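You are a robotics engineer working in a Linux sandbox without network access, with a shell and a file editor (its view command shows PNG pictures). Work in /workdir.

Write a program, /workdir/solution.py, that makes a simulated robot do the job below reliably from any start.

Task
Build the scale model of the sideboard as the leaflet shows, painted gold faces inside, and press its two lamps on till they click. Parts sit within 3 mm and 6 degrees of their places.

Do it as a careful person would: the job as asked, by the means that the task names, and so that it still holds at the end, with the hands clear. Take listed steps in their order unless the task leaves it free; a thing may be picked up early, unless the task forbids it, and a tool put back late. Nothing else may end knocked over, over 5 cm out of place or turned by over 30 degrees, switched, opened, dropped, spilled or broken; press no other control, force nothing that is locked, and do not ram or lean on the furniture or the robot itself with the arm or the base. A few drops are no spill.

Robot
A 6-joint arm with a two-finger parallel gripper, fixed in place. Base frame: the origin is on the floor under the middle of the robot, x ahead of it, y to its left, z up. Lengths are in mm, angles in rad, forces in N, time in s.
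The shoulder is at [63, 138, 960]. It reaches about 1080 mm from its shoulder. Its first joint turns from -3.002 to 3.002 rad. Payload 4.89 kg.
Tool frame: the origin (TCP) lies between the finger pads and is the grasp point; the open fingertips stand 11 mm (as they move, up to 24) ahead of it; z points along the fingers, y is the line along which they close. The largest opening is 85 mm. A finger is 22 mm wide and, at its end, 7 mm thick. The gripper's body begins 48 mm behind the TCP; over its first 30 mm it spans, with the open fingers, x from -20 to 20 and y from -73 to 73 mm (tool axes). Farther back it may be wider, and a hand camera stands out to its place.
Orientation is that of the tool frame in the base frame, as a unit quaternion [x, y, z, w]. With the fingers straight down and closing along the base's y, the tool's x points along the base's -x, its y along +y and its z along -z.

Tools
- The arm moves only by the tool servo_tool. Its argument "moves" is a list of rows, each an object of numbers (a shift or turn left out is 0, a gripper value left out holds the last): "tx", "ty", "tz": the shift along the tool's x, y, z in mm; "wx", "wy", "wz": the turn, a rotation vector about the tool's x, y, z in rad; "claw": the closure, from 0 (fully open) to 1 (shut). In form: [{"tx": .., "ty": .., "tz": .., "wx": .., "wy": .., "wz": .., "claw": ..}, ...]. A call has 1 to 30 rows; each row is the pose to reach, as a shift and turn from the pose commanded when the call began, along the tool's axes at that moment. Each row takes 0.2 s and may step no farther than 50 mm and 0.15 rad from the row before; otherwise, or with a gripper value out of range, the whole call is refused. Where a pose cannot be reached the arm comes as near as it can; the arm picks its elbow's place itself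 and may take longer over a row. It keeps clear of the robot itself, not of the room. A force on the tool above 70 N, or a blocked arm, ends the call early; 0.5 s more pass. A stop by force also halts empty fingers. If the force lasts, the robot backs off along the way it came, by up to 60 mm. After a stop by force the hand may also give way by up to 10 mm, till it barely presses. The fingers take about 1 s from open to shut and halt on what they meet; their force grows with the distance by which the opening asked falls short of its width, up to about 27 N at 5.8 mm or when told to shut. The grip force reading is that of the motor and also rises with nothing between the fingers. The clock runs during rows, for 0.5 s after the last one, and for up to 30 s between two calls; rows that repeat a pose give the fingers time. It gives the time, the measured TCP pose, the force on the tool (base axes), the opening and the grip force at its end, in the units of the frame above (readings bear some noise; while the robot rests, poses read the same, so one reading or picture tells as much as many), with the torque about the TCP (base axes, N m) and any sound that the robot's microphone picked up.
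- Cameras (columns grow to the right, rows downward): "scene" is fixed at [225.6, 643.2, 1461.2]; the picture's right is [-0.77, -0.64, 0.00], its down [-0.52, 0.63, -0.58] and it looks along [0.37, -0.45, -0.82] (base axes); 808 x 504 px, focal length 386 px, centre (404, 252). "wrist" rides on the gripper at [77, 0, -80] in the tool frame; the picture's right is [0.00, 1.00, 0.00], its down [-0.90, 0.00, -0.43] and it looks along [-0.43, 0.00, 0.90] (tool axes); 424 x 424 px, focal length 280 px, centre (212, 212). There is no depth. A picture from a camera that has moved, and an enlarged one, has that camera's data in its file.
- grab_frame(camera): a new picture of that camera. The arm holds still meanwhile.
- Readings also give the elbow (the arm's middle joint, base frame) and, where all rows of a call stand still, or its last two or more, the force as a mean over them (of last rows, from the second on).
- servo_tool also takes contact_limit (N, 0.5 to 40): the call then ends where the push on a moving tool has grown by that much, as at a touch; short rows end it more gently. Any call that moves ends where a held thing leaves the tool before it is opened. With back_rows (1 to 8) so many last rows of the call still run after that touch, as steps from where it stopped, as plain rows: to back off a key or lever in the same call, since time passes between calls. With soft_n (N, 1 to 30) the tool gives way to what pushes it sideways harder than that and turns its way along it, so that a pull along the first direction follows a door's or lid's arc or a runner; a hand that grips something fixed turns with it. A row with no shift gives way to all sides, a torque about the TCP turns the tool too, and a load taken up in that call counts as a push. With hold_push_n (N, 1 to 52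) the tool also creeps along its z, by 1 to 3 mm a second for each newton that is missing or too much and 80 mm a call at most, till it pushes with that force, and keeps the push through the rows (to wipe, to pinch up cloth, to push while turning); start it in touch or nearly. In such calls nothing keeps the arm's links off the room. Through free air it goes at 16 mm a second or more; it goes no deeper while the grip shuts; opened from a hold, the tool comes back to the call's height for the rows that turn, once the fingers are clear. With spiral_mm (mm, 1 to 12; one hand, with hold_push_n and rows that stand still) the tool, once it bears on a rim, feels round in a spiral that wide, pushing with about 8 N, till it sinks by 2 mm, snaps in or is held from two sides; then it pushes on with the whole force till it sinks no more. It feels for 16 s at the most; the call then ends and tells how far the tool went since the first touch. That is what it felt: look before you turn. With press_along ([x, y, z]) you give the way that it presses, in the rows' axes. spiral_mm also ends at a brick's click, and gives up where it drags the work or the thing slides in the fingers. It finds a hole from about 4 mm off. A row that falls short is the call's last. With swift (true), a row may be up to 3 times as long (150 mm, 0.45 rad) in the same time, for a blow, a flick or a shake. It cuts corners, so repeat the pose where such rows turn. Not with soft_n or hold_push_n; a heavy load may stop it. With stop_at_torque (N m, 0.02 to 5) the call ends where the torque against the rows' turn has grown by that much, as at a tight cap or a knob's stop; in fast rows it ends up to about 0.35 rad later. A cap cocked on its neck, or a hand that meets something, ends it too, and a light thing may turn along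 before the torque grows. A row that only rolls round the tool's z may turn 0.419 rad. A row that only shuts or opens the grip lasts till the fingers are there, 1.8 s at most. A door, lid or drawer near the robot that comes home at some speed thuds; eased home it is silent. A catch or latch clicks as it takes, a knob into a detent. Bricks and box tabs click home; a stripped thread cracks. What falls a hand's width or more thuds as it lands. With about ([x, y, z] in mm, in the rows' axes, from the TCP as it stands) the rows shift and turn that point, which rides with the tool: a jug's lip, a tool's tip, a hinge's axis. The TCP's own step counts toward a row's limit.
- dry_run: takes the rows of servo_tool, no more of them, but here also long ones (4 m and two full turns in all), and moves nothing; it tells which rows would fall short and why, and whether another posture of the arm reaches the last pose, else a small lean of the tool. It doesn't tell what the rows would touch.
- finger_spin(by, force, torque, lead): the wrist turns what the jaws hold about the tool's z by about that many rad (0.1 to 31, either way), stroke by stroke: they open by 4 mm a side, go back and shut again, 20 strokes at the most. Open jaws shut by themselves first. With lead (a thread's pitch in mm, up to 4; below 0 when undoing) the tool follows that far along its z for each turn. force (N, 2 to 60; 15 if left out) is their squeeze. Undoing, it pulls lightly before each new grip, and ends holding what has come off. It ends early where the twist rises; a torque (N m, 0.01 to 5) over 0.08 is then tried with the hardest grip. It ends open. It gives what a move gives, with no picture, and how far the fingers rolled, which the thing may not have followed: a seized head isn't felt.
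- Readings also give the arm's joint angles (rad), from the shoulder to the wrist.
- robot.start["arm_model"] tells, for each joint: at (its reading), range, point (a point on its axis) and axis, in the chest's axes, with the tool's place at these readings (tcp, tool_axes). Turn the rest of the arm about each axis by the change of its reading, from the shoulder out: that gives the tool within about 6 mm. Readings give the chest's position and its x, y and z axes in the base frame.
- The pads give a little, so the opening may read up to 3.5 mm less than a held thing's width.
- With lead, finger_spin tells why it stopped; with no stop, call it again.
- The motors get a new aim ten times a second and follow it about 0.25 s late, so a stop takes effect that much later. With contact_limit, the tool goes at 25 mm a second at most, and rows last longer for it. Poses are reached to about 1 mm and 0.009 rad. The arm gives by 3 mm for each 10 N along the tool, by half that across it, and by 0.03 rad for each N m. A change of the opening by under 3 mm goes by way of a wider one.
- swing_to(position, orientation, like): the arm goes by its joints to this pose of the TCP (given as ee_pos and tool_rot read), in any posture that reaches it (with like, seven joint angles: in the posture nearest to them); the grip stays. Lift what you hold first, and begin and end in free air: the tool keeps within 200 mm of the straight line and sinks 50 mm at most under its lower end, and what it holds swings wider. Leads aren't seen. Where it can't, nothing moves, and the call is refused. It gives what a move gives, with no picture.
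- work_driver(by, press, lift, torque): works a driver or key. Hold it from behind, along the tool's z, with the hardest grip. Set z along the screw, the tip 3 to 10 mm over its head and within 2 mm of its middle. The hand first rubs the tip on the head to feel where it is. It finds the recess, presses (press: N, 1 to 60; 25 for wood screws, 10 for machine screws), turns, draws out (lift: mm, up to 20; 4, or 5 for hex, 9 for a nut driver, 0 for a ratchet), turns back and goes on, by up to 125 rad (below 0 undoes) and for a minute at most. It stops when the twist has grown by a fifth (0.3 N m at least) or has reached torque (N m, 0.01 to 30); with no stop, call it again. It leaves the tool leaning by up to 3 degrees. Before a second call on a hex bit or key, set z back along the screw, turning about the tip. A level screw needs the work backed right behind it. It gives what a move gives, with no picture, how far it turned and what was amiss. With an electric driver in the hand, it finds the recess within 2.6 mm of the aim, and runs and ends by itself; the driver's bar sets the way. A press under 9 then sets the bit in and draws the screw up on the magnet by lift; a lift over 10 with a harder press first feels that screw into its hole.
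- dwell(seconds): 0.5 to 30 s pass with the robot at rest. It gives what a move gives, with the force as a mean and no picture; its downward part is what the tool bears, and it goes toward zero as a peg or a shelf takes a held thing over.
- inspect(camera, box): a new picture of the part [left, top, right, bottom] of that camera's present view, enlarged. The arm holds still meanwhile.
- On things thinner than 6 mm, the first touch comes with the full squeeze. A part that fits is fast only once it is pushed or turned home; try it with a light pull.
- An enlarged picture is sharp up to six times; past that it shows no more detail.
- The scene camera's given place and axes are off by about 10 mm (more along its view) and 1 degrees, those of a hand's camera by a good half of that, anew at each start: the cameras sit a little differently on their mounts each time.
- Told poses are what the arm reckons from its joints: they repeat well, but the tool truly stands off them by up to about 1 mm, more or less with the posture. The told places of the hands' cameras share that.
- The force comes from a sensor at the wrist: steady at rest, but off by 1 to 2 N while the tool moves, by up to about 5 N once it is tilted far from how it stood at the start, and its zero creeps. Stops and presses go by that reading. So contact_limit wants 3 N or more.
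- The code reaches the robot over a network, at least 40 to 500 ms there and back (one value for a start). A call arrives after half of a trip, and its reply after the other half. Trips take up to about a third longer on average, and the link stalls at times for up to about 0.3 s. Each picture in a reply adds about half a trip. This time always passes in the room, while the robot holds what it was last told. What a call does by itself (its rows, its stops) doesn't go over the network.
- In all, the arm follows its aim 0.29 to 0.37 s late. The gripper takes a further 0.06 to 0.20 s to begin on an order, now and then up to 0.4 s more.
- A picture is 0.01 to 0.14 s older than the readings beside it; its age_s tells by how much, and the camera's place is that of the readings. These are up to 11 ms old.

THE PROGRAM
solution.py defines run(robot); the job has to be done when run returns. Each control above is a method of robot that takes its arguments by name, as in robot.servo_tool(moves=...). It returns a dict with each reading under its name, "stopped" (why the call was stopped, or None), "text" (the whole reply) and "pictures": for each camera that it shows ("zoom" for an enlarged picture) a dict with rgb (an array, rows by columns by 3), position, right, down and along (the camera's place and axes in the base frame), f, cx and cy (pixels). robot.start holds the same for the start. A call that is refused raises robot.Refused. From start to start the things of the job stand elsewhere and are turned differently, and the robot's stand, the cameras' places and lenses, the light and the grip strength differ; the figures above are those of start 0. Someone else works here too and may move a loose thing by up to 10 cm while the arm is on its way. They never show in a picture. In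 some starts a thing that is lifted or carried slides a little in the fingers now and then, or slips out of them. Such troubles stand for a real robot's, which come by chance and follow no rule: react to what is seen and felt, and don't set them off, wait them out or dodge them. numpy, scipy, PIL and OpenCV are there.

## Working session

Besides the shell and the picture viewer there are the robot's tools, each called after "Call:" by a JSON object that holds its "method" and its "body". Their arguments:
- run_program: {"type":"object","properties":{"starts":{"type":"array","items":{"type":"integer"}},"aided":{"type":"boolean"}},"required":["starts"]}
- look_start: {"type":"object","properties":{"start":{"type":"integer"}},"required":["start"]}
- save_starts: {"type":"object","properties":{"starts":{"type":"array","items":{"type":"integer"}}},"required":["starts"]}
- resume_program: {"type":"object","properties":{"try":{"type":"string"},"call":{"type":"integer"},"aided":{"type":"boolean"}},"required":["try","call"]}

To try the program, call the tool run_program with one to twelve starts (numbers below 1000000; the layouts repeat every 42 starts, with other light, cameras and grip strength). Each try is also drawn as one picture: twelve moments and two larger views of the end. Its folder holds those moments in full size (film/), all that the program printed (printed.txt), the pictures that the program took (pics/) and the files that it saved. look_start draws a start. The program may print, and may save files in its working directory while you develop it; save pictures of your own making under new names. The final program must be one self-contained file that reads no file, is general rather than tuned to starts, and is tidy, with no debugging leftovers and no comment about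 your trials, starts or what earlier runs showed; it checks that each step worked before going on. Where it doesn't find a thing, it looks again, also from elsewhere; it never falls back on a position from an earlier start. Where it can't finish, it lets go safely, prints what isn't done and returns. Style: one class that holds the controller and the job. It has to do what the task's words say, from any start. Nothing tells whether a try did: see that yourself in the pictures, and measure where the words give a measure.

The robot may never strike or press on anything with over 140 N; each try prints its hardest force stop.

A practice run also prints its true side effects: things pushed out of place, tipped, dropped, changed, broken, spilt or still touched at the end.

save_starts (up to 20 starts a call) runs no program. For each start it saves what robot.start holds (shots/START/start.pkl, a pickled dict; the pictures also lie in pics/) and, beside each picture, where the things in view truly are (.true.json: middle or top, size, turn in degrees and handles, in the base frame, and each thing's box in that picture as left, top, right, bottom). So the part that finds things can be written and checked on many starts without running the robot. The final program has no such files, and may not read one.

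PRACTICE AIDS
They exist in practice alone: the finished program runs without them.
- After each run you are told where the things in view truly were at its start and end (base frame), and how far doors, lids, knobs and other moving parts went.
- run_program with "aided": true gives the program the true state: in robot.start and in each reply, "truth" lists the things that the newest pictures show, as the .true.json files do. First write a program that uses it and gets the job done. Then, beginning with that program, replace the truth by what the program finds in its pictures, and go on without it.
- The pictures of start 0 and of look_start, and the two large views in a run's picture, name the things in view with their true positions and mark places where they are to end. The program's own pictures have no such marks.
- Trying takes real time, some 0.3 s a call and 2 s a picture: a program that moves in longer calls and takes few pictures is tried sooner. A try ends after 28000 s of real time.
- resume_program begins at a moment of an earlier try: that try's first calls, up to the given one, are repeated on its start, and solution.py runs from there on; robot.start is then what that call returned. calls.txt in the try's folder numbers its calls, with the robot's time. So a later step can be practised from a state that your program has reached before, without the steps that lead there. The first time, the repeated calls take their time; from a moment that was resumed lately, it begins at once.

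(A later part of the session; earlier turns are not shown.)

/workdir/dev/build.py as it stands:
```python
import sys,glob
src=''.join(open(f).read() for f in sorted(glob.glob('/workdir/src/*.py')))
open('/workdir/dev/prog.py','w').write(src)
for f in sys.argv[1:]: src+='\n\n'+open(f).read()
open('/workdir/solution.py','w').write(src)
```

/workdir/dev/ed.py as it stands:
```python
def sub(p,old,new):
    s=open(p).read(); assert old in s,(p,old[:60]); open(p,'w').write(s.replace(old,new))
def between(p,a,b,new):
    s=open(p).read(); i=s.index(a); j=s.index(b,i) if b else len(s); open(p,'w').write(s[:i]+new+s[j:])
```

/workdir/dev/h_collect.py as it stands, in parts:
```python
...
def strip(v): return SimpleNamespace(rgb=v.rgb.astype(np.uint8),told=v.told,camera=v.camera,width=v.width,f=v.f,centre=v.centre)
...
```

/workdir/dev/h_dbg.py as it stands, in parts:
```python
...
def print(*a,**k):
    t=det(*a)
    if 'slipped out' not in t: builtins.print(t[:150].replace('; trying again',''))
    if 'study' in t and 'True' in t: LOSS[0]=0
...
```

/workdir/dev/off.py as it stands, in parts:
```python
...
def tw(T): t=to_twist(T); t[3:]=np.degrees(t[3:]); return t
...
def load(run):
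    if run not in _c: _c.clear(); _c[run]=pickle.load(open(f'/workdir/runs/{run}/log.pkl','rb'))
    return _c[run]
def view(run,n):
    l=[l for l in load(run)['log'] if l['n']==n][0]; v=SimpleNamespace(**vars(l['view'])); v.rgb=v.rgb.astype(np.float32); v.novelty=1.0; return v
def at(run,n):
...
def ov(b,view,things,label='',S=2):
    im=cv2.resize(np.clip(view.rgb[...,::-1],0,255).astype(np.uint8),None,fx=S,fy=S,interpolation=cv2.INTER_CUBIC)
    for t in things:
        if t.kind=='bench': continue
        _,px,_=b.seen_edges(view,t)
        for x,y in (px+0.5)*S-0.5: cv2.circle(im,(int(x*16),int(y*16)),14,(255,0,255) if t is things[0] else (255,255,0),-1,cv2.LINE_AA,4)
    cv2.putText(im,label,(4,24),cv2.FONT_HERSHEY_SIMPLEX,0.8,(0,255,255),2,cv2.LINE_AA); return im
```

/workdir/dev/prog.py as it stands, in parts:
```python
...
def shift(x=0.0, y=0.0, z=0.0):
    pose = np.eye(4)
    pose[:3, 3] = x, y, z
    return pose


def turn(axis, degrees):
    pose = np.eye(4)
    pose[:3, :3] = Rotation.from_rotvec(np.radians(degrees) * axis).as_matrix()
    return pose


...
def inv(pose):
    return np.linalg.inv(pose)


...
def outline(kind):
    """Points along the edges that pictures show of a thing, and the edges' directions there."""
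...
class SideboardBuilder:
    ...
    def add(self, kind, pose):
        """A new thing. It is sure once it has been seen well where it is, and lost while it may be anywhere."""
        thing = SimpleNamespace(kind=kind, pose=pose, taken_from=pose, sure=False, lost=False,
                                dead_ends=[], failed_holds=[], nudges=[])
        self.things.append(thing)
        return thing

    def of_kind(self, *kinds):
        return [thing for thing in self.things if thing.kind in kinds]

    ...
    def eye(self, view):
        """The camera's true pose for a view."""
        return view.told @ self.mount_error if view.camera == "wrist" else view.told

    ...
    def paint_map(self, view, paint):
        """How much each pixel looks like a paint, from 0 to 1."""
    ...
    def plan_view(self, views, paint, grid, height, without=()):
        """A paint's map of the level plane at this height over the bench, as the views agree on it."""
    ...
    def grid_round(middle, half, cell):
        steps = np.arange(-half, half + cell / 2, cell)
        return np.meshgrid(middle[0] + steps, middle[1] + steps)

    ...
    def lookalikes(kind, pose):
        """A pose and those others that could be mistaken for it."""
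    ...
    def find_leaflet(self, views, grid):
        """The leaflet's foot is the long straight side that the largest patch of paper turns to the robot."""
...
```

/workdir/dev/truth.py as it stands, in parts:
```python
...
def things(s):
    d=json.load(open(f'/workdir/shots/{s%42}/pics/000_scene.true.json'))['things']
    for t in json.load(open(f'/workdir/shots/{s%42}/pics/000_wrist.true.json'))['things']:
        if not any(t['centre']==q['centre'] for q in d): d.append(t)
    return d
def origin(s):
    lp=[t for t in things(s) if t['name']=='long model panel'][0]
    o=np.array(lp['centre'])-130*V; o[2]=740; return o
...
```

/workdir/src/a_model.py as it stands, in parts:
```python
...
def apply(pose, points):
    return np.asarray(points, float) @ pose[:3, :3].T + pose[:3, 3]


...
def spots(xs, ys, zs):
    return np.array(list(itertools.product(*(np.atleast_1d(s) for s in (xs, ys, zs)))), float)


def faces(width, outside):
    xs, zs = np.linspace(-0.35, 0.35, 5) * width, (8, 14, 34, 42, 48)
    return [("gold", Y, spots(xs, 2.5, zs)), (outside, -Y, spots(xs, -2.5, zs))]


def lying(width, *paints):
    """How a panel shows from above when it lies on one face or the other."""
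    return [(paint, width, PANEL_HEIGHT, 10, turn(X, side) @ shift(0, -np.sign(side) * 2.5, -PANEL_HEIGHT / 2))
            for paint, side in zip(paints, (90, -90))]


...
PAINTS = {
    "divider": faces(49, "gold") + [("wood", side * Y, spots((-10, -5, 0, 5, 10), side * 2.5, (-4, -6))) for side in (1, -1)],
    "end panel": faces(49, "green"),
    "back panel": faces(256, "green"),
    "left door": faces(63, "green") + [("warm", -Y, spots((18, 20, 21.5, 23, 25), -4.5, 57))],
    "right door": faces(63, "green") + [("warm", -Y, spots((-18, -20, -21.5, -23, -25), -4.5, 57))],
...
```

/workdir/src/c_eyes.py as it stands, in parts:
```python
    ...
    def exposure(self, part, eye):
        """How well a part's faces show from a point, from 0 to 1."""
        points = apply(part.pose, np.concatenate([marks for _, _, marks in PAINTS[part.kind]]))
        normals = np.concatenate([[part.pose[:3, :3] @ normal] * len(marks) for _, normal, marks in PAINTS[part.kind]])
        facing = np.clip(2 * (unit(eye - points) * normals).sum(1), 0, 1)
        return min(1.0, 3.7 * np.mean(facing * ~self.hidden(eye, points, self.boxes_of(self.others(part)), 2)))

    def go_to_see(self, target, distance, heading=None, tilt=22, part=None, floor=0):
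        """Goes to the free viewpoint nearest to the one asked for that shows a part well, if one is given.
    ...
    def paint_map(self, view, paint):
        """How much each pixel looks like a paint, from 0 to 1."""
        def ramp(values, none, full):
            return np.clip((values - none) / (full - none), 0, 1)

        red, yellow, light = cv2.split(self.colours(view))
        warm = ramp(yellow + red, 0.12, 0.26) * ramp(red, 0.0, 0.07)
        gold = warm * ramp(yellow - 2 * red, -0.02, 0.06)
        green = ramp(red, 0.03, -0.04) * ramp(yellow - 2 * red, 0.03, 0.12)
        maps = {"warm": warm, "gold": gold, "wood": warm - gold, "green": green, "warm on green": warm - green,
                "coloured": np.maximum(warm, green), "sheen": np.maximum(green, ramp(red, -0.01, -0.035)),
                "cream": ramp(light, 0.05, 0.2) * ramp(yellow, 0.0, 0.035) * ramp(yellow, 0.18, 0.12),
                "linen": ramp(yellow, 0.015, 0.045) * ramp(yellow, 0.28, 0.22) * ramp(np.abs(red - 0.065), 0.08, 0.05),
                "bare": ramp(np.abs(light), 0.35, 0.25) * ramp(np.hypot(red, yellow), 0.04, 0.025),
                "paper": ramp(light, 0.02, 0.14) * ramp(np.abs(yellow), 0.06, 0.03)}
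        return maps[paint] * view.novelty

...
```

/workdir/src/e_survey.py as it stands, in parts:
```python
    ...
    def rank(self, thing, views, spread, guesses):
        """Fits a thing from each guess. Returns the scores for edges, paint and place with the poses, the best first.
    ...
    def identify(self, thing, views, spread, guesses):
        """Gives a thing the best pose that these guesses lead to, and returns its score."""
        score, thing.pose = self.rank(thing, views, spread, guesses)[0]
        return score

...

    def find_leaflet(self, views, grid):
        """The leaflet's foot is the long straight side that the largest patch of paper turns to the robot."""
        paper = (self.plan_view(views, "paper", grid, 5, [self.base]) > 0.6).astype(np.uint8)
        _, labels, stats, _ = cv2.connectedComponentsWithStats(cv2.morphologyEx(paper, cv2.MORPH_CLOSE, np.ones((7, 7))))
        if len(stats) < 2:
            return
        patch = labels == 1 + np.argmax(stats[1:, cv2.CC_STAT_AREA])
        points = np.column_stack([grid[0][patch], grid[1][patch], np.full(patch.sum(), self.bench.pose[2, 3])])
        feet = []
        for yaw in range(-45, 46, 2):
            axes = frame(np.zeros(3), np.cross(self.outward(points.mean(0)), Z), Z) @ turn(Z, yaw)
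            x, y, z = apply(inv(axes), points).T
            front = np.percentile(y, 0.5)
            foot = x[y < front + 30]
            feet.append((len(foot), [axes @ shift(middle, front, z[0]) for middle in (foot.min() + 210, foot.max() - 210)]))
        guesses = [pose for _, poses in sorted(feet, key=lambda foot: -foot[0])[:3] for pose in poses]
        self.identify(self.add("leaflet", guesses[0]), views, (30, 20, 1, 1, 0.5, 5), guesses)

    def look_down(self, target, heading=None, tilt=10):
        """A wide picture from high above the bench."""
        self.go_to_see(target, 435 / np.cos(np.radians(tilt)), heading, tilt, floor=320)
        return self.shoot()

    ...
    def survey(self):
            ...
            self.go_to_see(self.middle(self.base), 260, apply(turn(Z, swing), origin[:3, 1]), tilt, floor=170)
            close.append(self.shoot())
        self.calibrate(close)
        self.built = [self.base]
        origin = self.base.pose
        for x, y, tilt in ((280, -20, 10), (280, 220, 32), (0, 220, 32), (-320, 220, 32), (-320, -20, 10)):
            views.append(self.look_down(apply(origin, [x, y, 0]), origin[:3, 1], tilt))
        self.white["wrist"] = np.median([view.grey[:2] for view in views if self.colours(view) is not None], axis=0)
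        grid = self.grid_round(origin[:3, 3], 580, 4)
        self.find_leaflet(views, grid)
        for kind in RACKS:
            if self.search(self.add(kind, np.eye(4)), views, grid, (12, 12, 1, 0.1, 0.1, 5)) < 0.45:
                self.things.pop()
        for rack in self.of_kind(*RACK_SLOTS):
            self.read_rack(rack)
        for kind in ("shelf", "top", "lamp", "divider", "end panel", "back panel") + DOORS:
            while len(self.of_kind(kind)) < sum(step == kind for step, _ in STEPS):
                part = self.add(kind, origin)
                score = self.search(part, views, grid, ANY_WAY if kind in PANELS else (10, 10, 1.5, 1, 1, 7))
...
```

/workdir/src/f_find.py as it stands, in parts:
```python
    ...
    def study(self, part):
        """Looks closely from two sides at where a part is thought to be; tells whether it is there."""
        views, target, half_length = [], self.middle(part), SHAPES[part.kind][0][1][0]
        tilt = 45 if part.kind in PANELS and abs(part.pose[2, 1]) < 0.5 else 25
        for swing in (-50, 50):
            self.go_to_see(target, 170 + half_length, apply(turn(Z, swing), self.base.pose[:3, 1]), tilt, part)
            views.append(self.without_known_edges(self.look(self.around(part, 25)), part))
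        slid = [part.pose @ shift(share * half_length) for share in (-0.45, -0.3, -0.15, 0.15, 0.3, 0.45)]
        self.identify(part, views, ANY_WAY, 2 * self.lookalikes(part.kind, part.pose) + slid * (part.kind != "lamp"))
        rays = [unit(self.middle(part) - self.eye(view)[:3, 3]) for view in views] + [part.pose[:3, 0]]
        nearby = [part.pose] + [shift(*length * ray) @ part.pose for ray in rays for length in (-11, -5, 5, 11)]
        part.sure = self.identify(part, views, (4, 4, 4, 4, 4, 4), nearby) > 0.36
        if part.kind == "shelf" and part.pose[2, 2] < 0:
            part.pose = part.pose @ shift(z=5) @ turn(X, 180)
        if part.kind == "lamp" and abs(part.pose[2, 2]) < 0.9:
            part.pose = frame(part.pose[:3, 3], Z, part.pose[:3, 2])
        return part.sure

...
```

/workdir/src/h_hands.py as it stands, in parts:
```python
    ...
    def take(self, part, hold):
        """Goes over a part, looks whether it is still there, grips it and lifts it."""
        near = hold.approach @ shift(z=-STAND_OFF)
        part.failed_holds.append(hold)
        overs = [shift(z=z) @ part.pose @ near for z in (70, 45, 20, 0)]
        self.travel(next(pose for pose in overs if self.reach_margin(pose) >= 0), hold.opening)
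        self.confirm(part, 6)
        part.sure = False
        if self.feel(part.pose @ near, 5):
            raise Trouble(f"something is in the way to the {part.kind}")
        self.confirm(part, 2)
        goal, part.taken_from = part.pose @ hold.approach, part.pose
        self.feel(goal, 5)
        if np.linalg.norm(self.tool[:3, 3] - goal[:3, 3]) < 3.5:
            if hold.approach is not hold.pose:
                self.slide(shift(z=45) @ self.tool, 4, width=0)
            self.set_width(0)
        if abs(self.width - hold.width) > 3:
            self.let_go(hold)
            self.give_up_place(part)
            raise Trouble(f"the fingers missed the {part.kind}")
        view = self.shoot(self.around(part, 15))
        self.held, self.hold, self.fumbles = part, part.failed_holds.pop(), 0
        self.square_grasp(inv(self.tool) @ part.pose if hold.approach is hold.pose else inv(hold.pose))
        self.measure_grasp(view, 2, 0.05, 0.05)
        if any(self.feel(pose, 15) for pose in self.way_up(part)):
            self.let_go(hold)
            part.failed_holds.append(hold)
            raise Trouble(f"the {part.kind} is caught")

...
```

View /tmp/m.png

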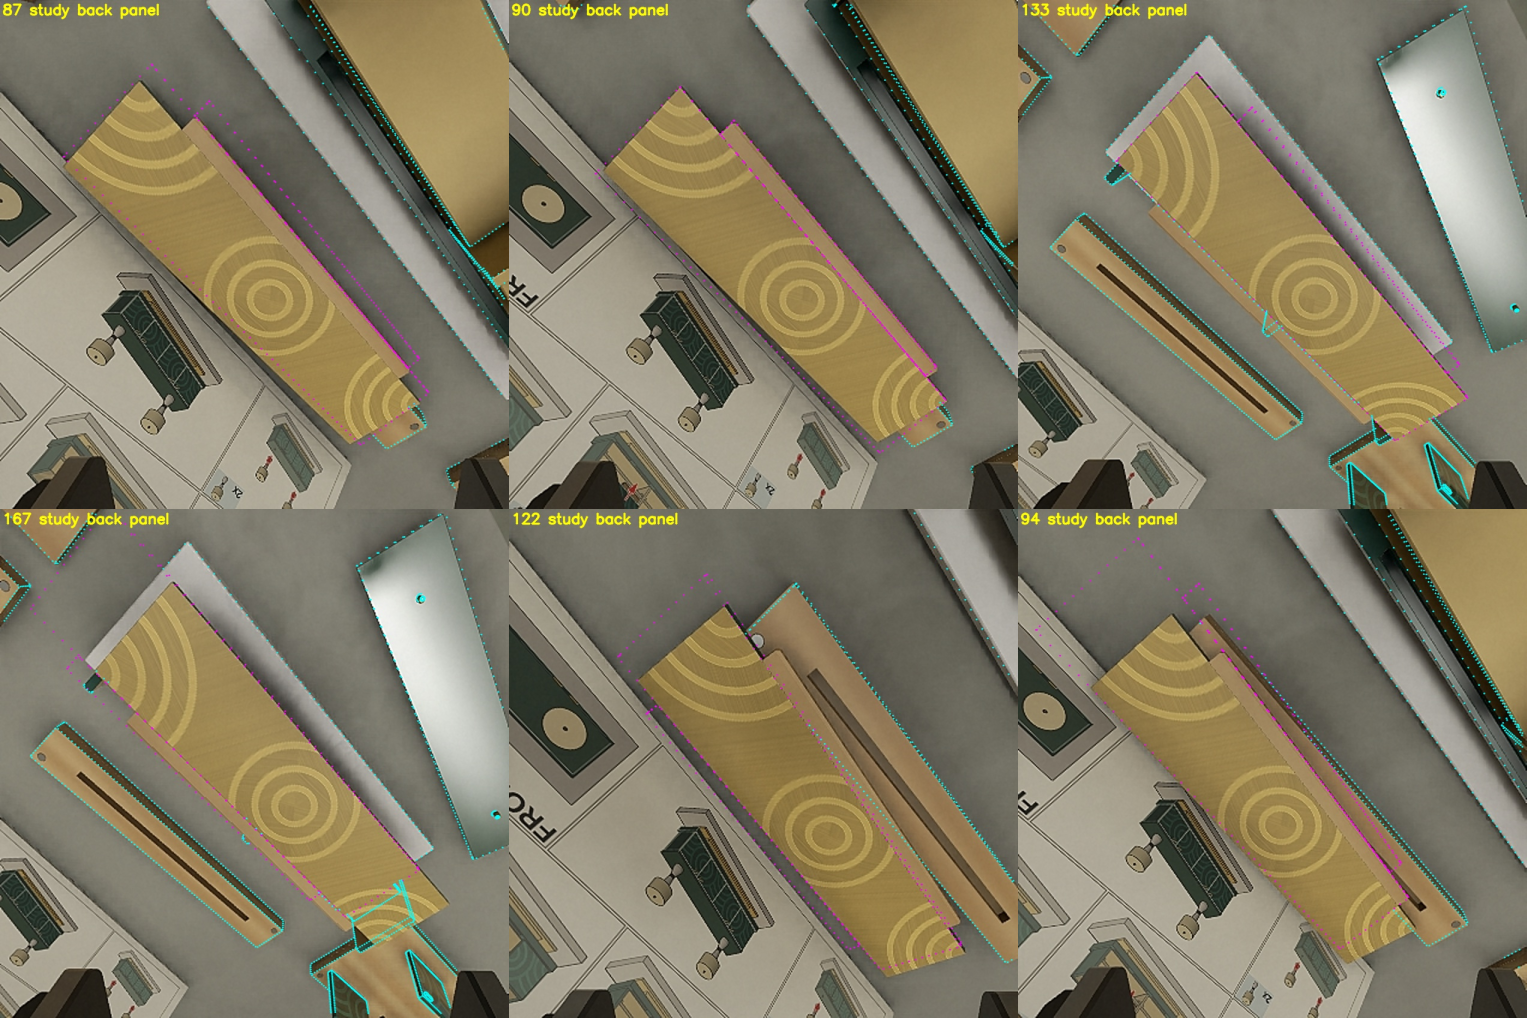

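```bash
cd /workdir; python3 - <<'E'
import re,glob,json
import numpy as np
for f in sorted(glob.glob('runs/0[23]*/detail.txt')):
    for l in open(f):
        if l.strip().startswith('leaflet'): print(f.split('/')[1],l.strip()[:80]); break
E
ls shots | head -30 | tr '\n' ' '; python3 - <<'E'
import json,glob,numpy as np
for s in range(20):
    o={}
    for f in glob.glob(f'/workdir/shots/{s}/**/*.true.json',recursive=True):
        d=json.load(open(f)); d=d if isinstance(d,list) else d.get('things',d)
        for t in d: o[t['name']]=t
    if 'leaflet' in o and 'model base' in o:
        c=np.array(o['leaflet']['centre'])-np.array(o['model base']['centre']); print(s,((c[0]-c[1])/2**.5).round(),((c[0]+c[1])/2**.5).round(),{k:v for k,v in o['leaflet'].items() if k not in('name','box','centre')})
E
```

```text
020_start0 leaflet [-32.4 174.1 1.5 3. 0.3] False
020_start1 leaflet [39.9 231.4 1.7 6.9 0.3] False
020_start2 leaflet [77.5 239.5 -0.2 0.6 0.7] False
020_start3 leaflet [12.1 267.6 0. -0.7 0.3] False
020_start4 leaflet [-1.4 241.2 1.8 -6.4 0.2] False
020_start5 leaflet [95.4 210.4 0.9 -8.9 0.4] False
022_start7 leaflet [-34.4 257.5 1.5 -5. 0.2] False
022_start8 leaflet [70.7 173.6 1.1 -3.5 0.5] False
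022_start9 leaflet [62.4 228. 1.4 12.7 0.4] False
024_start10 leaflet [73.3 233.6 0.1 -4.6 0.5] False
024_start11 leaflet [-24.5 239.7 0. 11.3 0.8] False
024_start12 leaflet [110.6 221.1 0.3 10.5 0.5] False
024_start13 leaflet [ 8.7 246.9 0.9 -4.1 0.4] False
024_start14 leaflet [100.8 205.3 0.6 10. 0.3] False
024_start16 leaflet [46.3 217.9 1.3 -15. 0.6] False
024_start7 leaflet [-34.4 257.4 1.5 -5. 0.2] False
025_start14 leaflet [100.9 205.1 0.9 10.1 0.2] False
025_start15 leaflet [-73.8 224.8 1. -14.5 0.1] False
025_start17 leaflet [76.2 235.9 2. 9.3 0.6] False
025_start18 leaflet [-65.7 249.4 -0.1 4.2 0.6] False
025_start19 leaflet [-140.8 229.7 1.4 -13.1 0.1] False
025_start55 leaflet [ 9.1 247.4 0.2 -4.1 0.5] False
028_start42 leaflet [-48.9 246.1 0.6 5.1 0.5] False
028_start43 leaflet [39.7 231.9 2. 6.8 0.2] False
028_start44 leaflet [78.1 239.9 0.4 0.4 0.7] False
028_start45 leaflet [13.6 267.8 0.6 -1.3 0.2] False
029_start46 leaflet [-0.8 242.4 1. -6.7 0.4] False
029_start47 leaflet [95.1 210.7 1.1 -8.8 0.1] False
029_start48 leaflet [-65.4 219.5 1.3 0.3 0.4] False
029_start49 leaflet [-34.7 257. 1.2 -5. 0.] False
032_start50 leaflet [321.8 212.4 -0.1 -60. 0.] False
032_start51 leaflet [62.7 227.2 1.8 12.2 0.2] False
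032_start52 leaflet [73.8 234.8 0.2 -4.4 0.8] False
032_start53 leaflet [-23.3 237.8 1.5 9.9 0.2] False
0 1 10 11 12 13 14 15 16 17 18 19 2 3 4 5 6 7 8 9 
```

```bash
cd /workdir; cat > dev/t21.py <<'E'
from off import *
import sys,glob,os
runs=sys.argv[1:]
for run in runs:
    d=load(run); ns=[l['n'] for l in d['log']]
    # survey views: first wide one before the six close ones, then five
    k=[l['n'] for l in d['log'] if len(l['state']['things'])==2]
    wide=[k[0]-1]+k[-5:]
    b,_=at(run,k[-1]+1); b.things=b.things[:2]
    views=[view(run,n) for n in wide]
    grid=b.grid_round(b.base.pose[:3,3],580,4)
    sc=[]; f=b.identify
    b.identify=lambda *a:(sc.append(f(*a)),sc[-1])[1]
    b.find_leaflet(views,grid)
    L=b.of_kind('leaflet')
    print(run,tw(inv(b.base.pose)@L[0].pose) if L else None,np.round(sc,2),flush=True)
    if len(runs)==1:
        pv=b.plan_view(views,'paper',grid,5,[b.base]); im=np.dstack([np.nan_to_num(pv)*255]*3).astype(np.uint8); im[np.isnan(pv)]=(80,0,0)
        ims=[cv2.resize(im,(424,424))]+[ov(b,v,L+[b.base],str(n),1) for v,n in zip(views,wide)]+[cv2.cvtColor((b.paint_map(views[3],'paper')*255).astype(np.uint8),cv2.COLOR_GRAY2BGR)]
        cv2.imwrite('/tmp/m.png',np.vstack([np.hstack(ims[:4]),np.hstack(ims[4:])]))
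E
cd dev; python3 t21.py 032_start50
```

```text
032_start50 [321.4 211.7  -0.   -0.1  -0.1 -59.7] [0.1]
```

View /tmp/m.png

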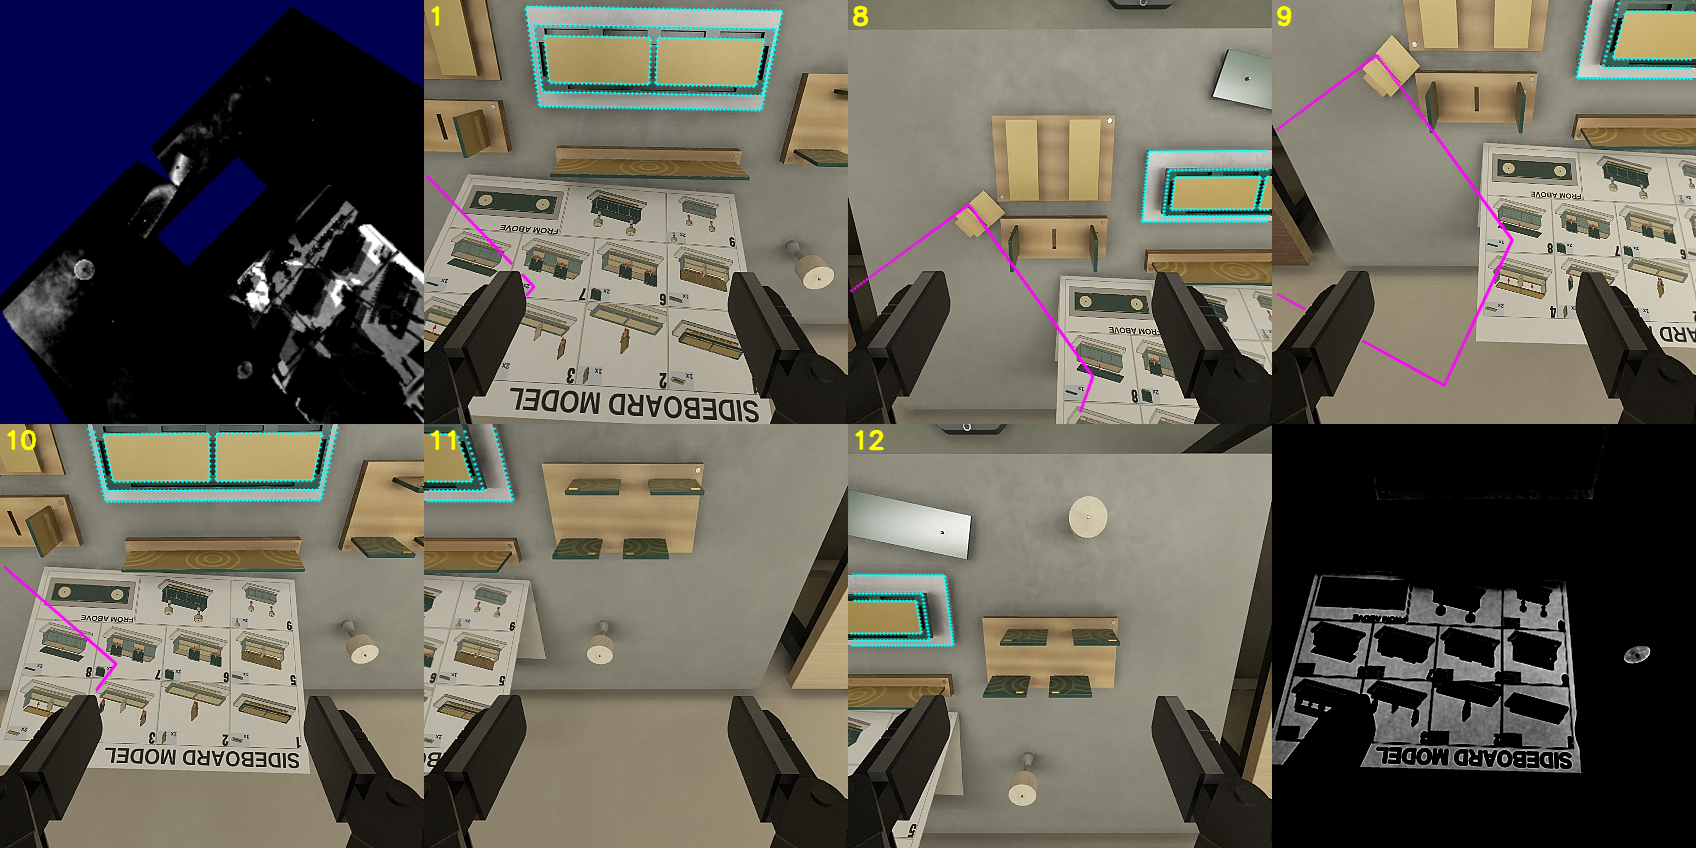

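```bash
cd /workdir; python3 - <<'E'
import sys; sys.path.insert(0,'dev')
from ed import *
between('src/e_survey.py','    def find_leaflet(','    def look_down(','''    def find_leaflet(self, views):
        """Finds the leaflet, which leans behind the model, by its outline."""
        guesses = [self.base.pose @ shift(x, y) @ turn(Z, yaw)
                   for x in (-180, -60, 60, 180) for y in (190, 270) for yaw in (-14, 0, 14)]
        leaflet = self.add("leaflet", guesses[0])
        best = [pose for _, pose in self.rank(leaflet, views, (70, 50, 1, 1, 0.5, 9), guesses)[:3]]
        self.identify(leaflet, views, (40, 25, 1, 1, 0.5, 4), 2 * best)

''')
sub('src/e_survey.py','''        grid = self.grid_round(origin[:3, 3], 580, 4)
        self.find_leaflet(views, grid)
''','''        grid = self.grid_round(origin[:3, 3], 580, 4)
        self.find_leaflet(views)
''')
sub('src/c_eyes.py''',''',
                "paper": ramp(light, 0.02, 0.14) * ramp(np.abs(yellow), 0.06, 0.03)}''','}')
sub('dev/t21.py','b.find_leaflet(views,grid)','import time; t0=time.time(); b.find_leaflet(views); sc.append(time.time()-t0)')
sub('dev/t21.py','if len(runs)==1:','if 0:')
E
python3 dev/build.py; cd dev; (python3 t21.py 032_start50 032_start51 032_start52 032_start53 029_start46 029_start47 029_start48 029_start49 028_start42 028_start43 028_start44 028_start45 > /tmp/a.txt 2>&1 & python3 t21.py 025_start14 025_start15 025_start17 025_start18 025_start19 025_start55 024_start10 024_start11 024_start12 024_start16 022_start8 020_start0 > /tmp/b.txt 2>&1; wait); cat /tmp/a.txt /tmp/b.txt
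```

```text
032_start50 [ 70.8 173.    0.6   0.6  -0.2  -3.7] [ 0.9 11.8]
032_start51 [ 62.6 227.3   1.7   0.   -0.3  12.1] [ 0.8 11.4]
032_start52 [ 73.7 234.8   0.2   1.   -0.   -4.4] [ 0.9 11.2]
032_start53 [-23.1 237.3   2.3   0.1  -0.2   9.8] [ 0.9 11.6]
029_start46 [ -0.7 242.2   1.2   0.2  -0.4  -6.8] [ 0.9 11.3]
029_start47 [ 95.2 210.6   1.3   0.1   0.1  -8.8] [ 0.9 11.3]
029_start48 [-65.2 219.4   1.5   0.5   0.1   0.3] [ 0.9 11.3]
029_start49 [-34.8 256.8   1.4   0.    0.   -5. ] [ 0.9 10.8]
028_start42 [-32.2 174.3   1.3   0.5  -0.1   3. ] [ 0.9 11. ]
028_start43 [ 39.7 231.7   2.3   0.   -0.3   6.7] [ 0.9 11.3]
028_start44 [ 78.  239.9   0.4   0.9  -0.1   0.4] [ 0.9 10.9]
028_start45 [ 13.6 267.8   0.6   0.2  -0.2  -1.3] [ 0.9 11. ]
025_start14 [101.  204.8   1.2   0.2  -0.1  10.1] [ 0.9 11.8]
025_start15 [-73.8 224.7   1.1   0.1  -0.1 -14.5] [ 0.9 11.4]
025_start17 [ 76.1 235.7   2.3  -0.6  -0.2   9.3] [ 0.9 11.1]
025_start18 [-65.7 249.4  -0.    0.6  -0.2   4.2] [ 0.9 11.4]
025_start19 [-140.9  229.5    1.7    0.     0.2  -13. ] [ 0.9 11.6]
025_start55 [  9.1 247.5   0.1   0.6  -0.3  -4.2] [ 0.9 11.1]
024_start10 [ 73.3 233.6   0.1   0.6   0.   -4.6] [ 0.9 10.3]
024_start11 [-24.4 237.9   0.4   0.5   0.3  10. ] [ 0.9 11. ]
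024_start12 [110.6 221.    0.4   0.6   0.   10.5] [ 0.9 10.7]
024_start16 [ 46.3 217.8   1.6   0.7  -0.  -15. ] [ 0.9 11.2]
022_start8 [ 70.6 173.5   1.2   0.7   0.   -3.5] [ 0.9 11.1]
020_start0 [-32.4 173.9   1.8   0.3   0.    3. ] [ 0.9 11.3]
```

```bash
cd /workdir; python3 - <<'E'
import sys; sys.path.insert(0,'dev')
from ed import *
between('src/a_model.py','def faces(','def lying(','''def faces(width, outside):
    """A panel's paints: gold inside, another outside, and the bare tab."""
    xs, zs = np.linspace(-0.35, 0.35, 5) * width, (8, 14, 34, 42, 48)
    tab = [("wood", side * Y, spots(0.6 * xs, side * 2.5, (-4, -6))) for side in (1, -1)]
    return [("gold", Y, spots(xs, 2.5, zs)), (outside, -Y, spots(xs, -2.5, zs))] + tab


''')
sub('src/a_model.py','''faces(49, "gold") + [("wood", side * Y, spots((-10, -5, 0, 5, 10), side * 2.5, (-4, -6))) for side in (1, -1)],''','''faces(49, "gold"),''')
sub('src/c_eyes.py','''        points = apply(part.pose, np.concatenate([marks for _, _, marks in PAINTS[part.kind]]))
        normals = np.concatenate([[part.pose[:3, :3] @ normal] * len(marks) for _, normal, marks in PAINTS[part.kind]])
''','''        painted = [(normal, marks) for paint, normal, marks in PAINTS[part.kind] if paint != "wood"]
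        points = apply(part.pose, np.concatenate([marks for _, marks in painted]))
        normals = np.concatenate([[part.pose[:3, :3] @ normal] * len(marks) for normal, marks in painted])
''')
sub('src/h_hands.py','''        self.held, self.hold, self.fumbles = part, part.failed_holds.pop(), 0
''','''        self.held, self.hold, self.fumbles, part.dead_ends = part, part.failed_holds.pop(), 0, []
''')
sub('src/f_find.py','''        """Looks closely from two sides at''','''        """Looks closely from three sides at''')
sub('src/f_find.py','''        for swing in (-50, 50):
            self.go_to_see(target, 170 + half_length, apply(turn(Z, swing), self.base.pose[:3, 1]), tilt, part)
''','''        for swing, slant in ((-50, tilt), (0, -12), (50, tilt)):
            self.go_to_see(target, 170 + half_length, apply(turn(Z, swing), self.base.pose[:3, 1]), slant, part)
''')
E
python3 dev/build.py; cat dev/t16.py | head -50
```

```text
# replays logged rummages (4 views) and studies (2 views) of a kind
import sys,re,glob,time; sys.path.insert(0,'/workdir/dev')
from off import *
from t10 import terr
def events(pats,what,kind):
    for pat in pats:
        for d in sorted(glob.glob(f'/workdir/runs/{pat}')):
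            for m in list(re.finditer(what+r' v(\d+) ('+kind+r') (True|False) ([\d.]+)',open(d+'/detail.txt').read()))[:MAX]: yield d.split('/')[-1],int(m[1]),m[2],m[4]
def rum(run,n,kind):
    b,v=at(run,n); p=[t for t in b.of_kind(kind) if t.lost][-1]; vs=[view(run,k) for k in (n-3,n-2,n-1,n)]
    eye=b.eye(vs[1]); ray=(eye@turn(X,8))[:3,2]; place=eye[:3,3]+ray*(760-eye[2,3])/ray[2]
    it=iter(vs); b.go_to_see=lambda *a,**k:None; b.shoot=lambda *a:next(it)
    _i=b.identify; sc=[]
    def ident(*a): sc.append(_i(*a)); return sc[-1]
    b.identify=ident; b.rummage(p,place); return b,p,vs,sc
def stu(run,n,kind):
    b,v=at(run,n); vs=[view(run,k) for k in (n-1,n)]
    eye=b.eye(vs[1]); ax=eye[:3,2]
    def off(t): 
        px=b.project(vs[1],eye,b.middle(t)); return np.linalg.norm(px-len(vs[1].rgb)/2)+1000*t.lost
    p=min(b.of_kind(kind),key=off)
    it=iter(vs); b.go_to_see=lambda *a,**k:None; b.look=lambda *a:next(it)
    _i=b.identify; sc=[]
    def ident(*a): sc.append(_i(*a)); return sc[-1]
    b.identify=ident; b.study(p); return b,p,vs,sc
if __name__=='__main__':
    what,kind,MAX=sys.argv[1],sys.argv[2],int(sys.argv[3])
    for run,n,kind,old in events(sys.argv[4:],what,kind):
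        t=time.time()
        try: b,p,vs,sc=(rum if what=='rummage' else stu)(run,n,kind)
        except Exception as e: print(run,n,'EXC',repr(e)); continue
        print(run,n,kind,'old',old,'new %.2f'%sc[-1],'ag %.2f lk %.2f pl %.2f'%(b.agreement([p],vs),b.likeness(p,vs),b.plausibility(p,vs)),terr(b,p),'%.0fs'%(time.time()-t),flush=True)
```

```bash
cd /workdir; python3 - <<'E'
import sys; sys.path.insert(0,'dev')
from ed import *
sub('dev/t16.py',"vs=[view(run,k) for k in (n-1,n)]\n    eye=b.eye(vs[1]); ax","vs=[view(run,k) for k in ((n-1,n,n) if run<'036' else (n-2,n,n-1))]\n    eye=b.eye(vs[1]); ax")
E
cd dev; (python3 t16.py study 'back panel' 14 '035*' > /tmp/a.txt 2>&1 & python3 t16.py study 'end panel|left door|right door' 4 '033*' '02[4-5]*' '032_start52' > /tmp/b.txt 2>&1; wait); cat /tmp/a.txt /tmp/b.txt
```

```text
035_start50 85 back panel old 0.55 new 0.57 ag 0.59 lk 0.95 pl 1.00 err 2.0 tilt 74/74 15s
035_start50 87 back panel old 0.40 new 0.13 ag 0.43 lk 0.00 pl 0.99 err 1.5 tilt 90/90 15s
035_start50 90 back panel old 0.61 new 0.64 ag 0.64 lk 0.99 pl 1.00 err 1.4 tilt 90/90 15s
035_start50 94 back panel old 0.37 new 0.26 ag 0.31 lk 0.80 pl 1.00 err 53.2 tilt 90/68 15s
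035_start50 102 back panel old 0.66 new 0.66 ag 0.66 lk 1.00 pl 1.00 err 1.5 tilt 102/102 16s
035_start50 105 back panel old 0.67 new 0.67 ag 0.67 lk 1.00 pl 1.00 err 1.4 tilt 102/102 16s
035_start50 108 back panel old 0.66 new 0.66 ag 0.66 lk 1.00 pl 1.00 err 1.4 tilt 102/102 16s
035_start50 111 back panel old 0.68 new 0.69 ag 0.69 lk 1.00 pl 1.00 err 1.3 tilt 102/102 16s
035_start50 114 back panel old 0.69 new 0.69 ag 0.69 lk 1.00 pl 1.00 err 1.2 tilt 102/102 16s
035_start50 122 back panel old 0.51 new 0.65 ag 0.65 lk 1.00 pl 1.00 err 1.5 tilt 102/102 15s
035_start50 125 back panel old 0.68 new 0.69 ag 0.69 lk 1.00 pl 1.00 err 1.4 tilt 102/102 15s
035_start50 133 back panel old 0.57 new 0.53 ag 0.55 lk 0.97 pl 1.00 err 1.0 tilt 90/90 15s
035_start50 141 back panel old 0.64 new 0.62 ag 0.64 lk 0.95 pl 1.00 err 0.5 tilt 90/90 15s
035_start50 151 back panel old 0.57 new 0.51 ag 0.52 lk 0.95 pl 1.00 err 0.8 tilt 90/90 14s
033_start52 44 end panel old 0.74 new 0.75 ag 0.75 lk 1.00 pl 1.00 err 1.7 tilt 81/81 14s
033_start52 51 end panel old 0.79 new 0.80 ag 0.80 lk 1.00 pl 1.00 err 1.5 tilt 98/98 15s
033_start52 96 left door old 0.73 new 0.73 ag 0.73 lk 1.00 pl 1.00 err 1.6 tilt 88/89 14s
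033_start52 103 left door old 0.76 new 0.77 ag 0.77 lk 1.00 pl 1.00 err 2.4 tilt 88/88 14s
025_start17 41 end panel old 0.64 new 0.63 ag 0.63 lk 1.00 pl 1.00 err 1.0 tilt 86/86 14s
025_start17 43 end panel old 0.67 new 0.69 ag 0.69 lk 1.00 pl 1.00 err 0.5 tilt 90/90 15s
025_start17 45 end panel old 0.43 new 0.69 ag 0.69 lk 1.00 pl 1.00 err 0.7 tilt 90/89 14s
025_start17 47 end panel old 0.31 new 0.27 ag 0.42 lk 0.50 pl 1.00 err 1.4 tilt 90/91 16s
032_start52 41 end panel old 0.78 new 0.76 ag 0.76 lk 1.00 pl 1.00 err 2.0 tilt 82/81 15s
032_start52 43 end panel old 0.78 new 0.79 ag 0.79 lk 1.00 pl 1.00 err 1.9 tilt 81/81 14s
032_start52 45 end panel old 0.78 new 0.78 ag 0.78 lk 1.00 pl 1.00 err 2.1 tilt 79/79 14s
032_start52 47 end panel old 0.79 new 0.80 ag 0.80 lk 1.00 pl 1.00 err 2.0 tilt 83/84 14s
```

```bash
cd /workdir; python3 - <<'E'
import sys; sys.path.insert(0,'dev')
from ed import *
sub('src/f_find.py','''        nearby = [part.pose] + [shift(*length * ray) @ part.pose for ray in rays for length in (-11, -5, 5, 11)]
        part.sure = self.identify(part, views, (4, 4, 4, 4, 4, 4), nearby) > 0.36
''','''        nearby = [shift(*length * ray) @ part.pose for ray in rays for length in (-11, -5, 5, 11)]
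        part.sure = self.identify(part, views, (4, 4, 4, 4, 4, 4), self.lookalikes(part.kind, part.pose) + nearby) > 0.36
''')
E
python3 dev/build.py; cd dev; (python3 t16.py study 'back panel' 4 '035*' > /tmp/a.txt 2>&1 & python3 t16.py study 'end panel|left door|right door' 6 '025_start17' > /tmp/b.txt 2>&1; wait); cat /tmp/a.txt /tmp/b.txt; cd ..; cat > dev/h_cfg.py <<'E'
DROP_P={'left door':0.3,'right door':0.3,'shelf':0.4,'end panel':0.3,'divider':0.5}
SEED=1
E
python3 dev/build.py dev/h_dbg.py; python3 dev/replay.py 020_start5 13; tail -3 /tmp/rep/detail.txt; python3 dev/build.py dev/h_dbg.py dev/h_drop.py dev/h_cfg.py
```

```text
035_start50 85 back panel old 0.55 new 0.60 ag 0.63 lk 0.94 pl 1.00 err 2.6 tilt 74/69 16s
035_start50 87 back panel old 0.40 new 0.28 ag 0.43 lk 0.50 pl 1.00 err 1.3 tilt 90/90 16s
035_start50 90 back panel old 0.61 new 0.65 ag 0.65 lk 0.99 pl 1.00 err 1.7 tilt 90/90 17s
035_start50 94 back panel old 0.37 new 0.26 ag 0.31 lk 0.80 pl 1.00 err 53.2 tilt 90/68 17s
025_start17 41 end panel old 0.64 new 0.63 ag 0.63 lk 1.00 pl 1.00 err 1.0 tilt 86/86 15s
025_start17 43 end panel old 0.67 new 0.69 ag 0.69 lk 1.00 pl 1.00 err 0.5 tilt 90/90 16s
025_start17 45 end panel old 0.43 new 0.69 ag 0.69 lk 1.00 pl 1.00 err 0.7 tilt 90/89 15s
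025_start17 47 end panel old 0.31 new 0.27 ag 0.42 lk 0.50 pl 1.00 err 1.4 tilt 90/90 16s
025_start17 53 end panel old 0.72 new 0.72 ag 0.72 lk 1.00 pl 1.00 err 1.2 tilt 90/90 15s
025_start17 62 end panel old 0.67 new 0.70 ag 0.70 lk 1.00 pl 1.00 err 1.4 tilt 97/97 17s
 id right door [0.5, 0.29, 0.26, 0.26]
 id left door [0.5, 0.5, 0.25, 0.25]
 id right door [0.8, 0.8, 0.25, 0.25]
```

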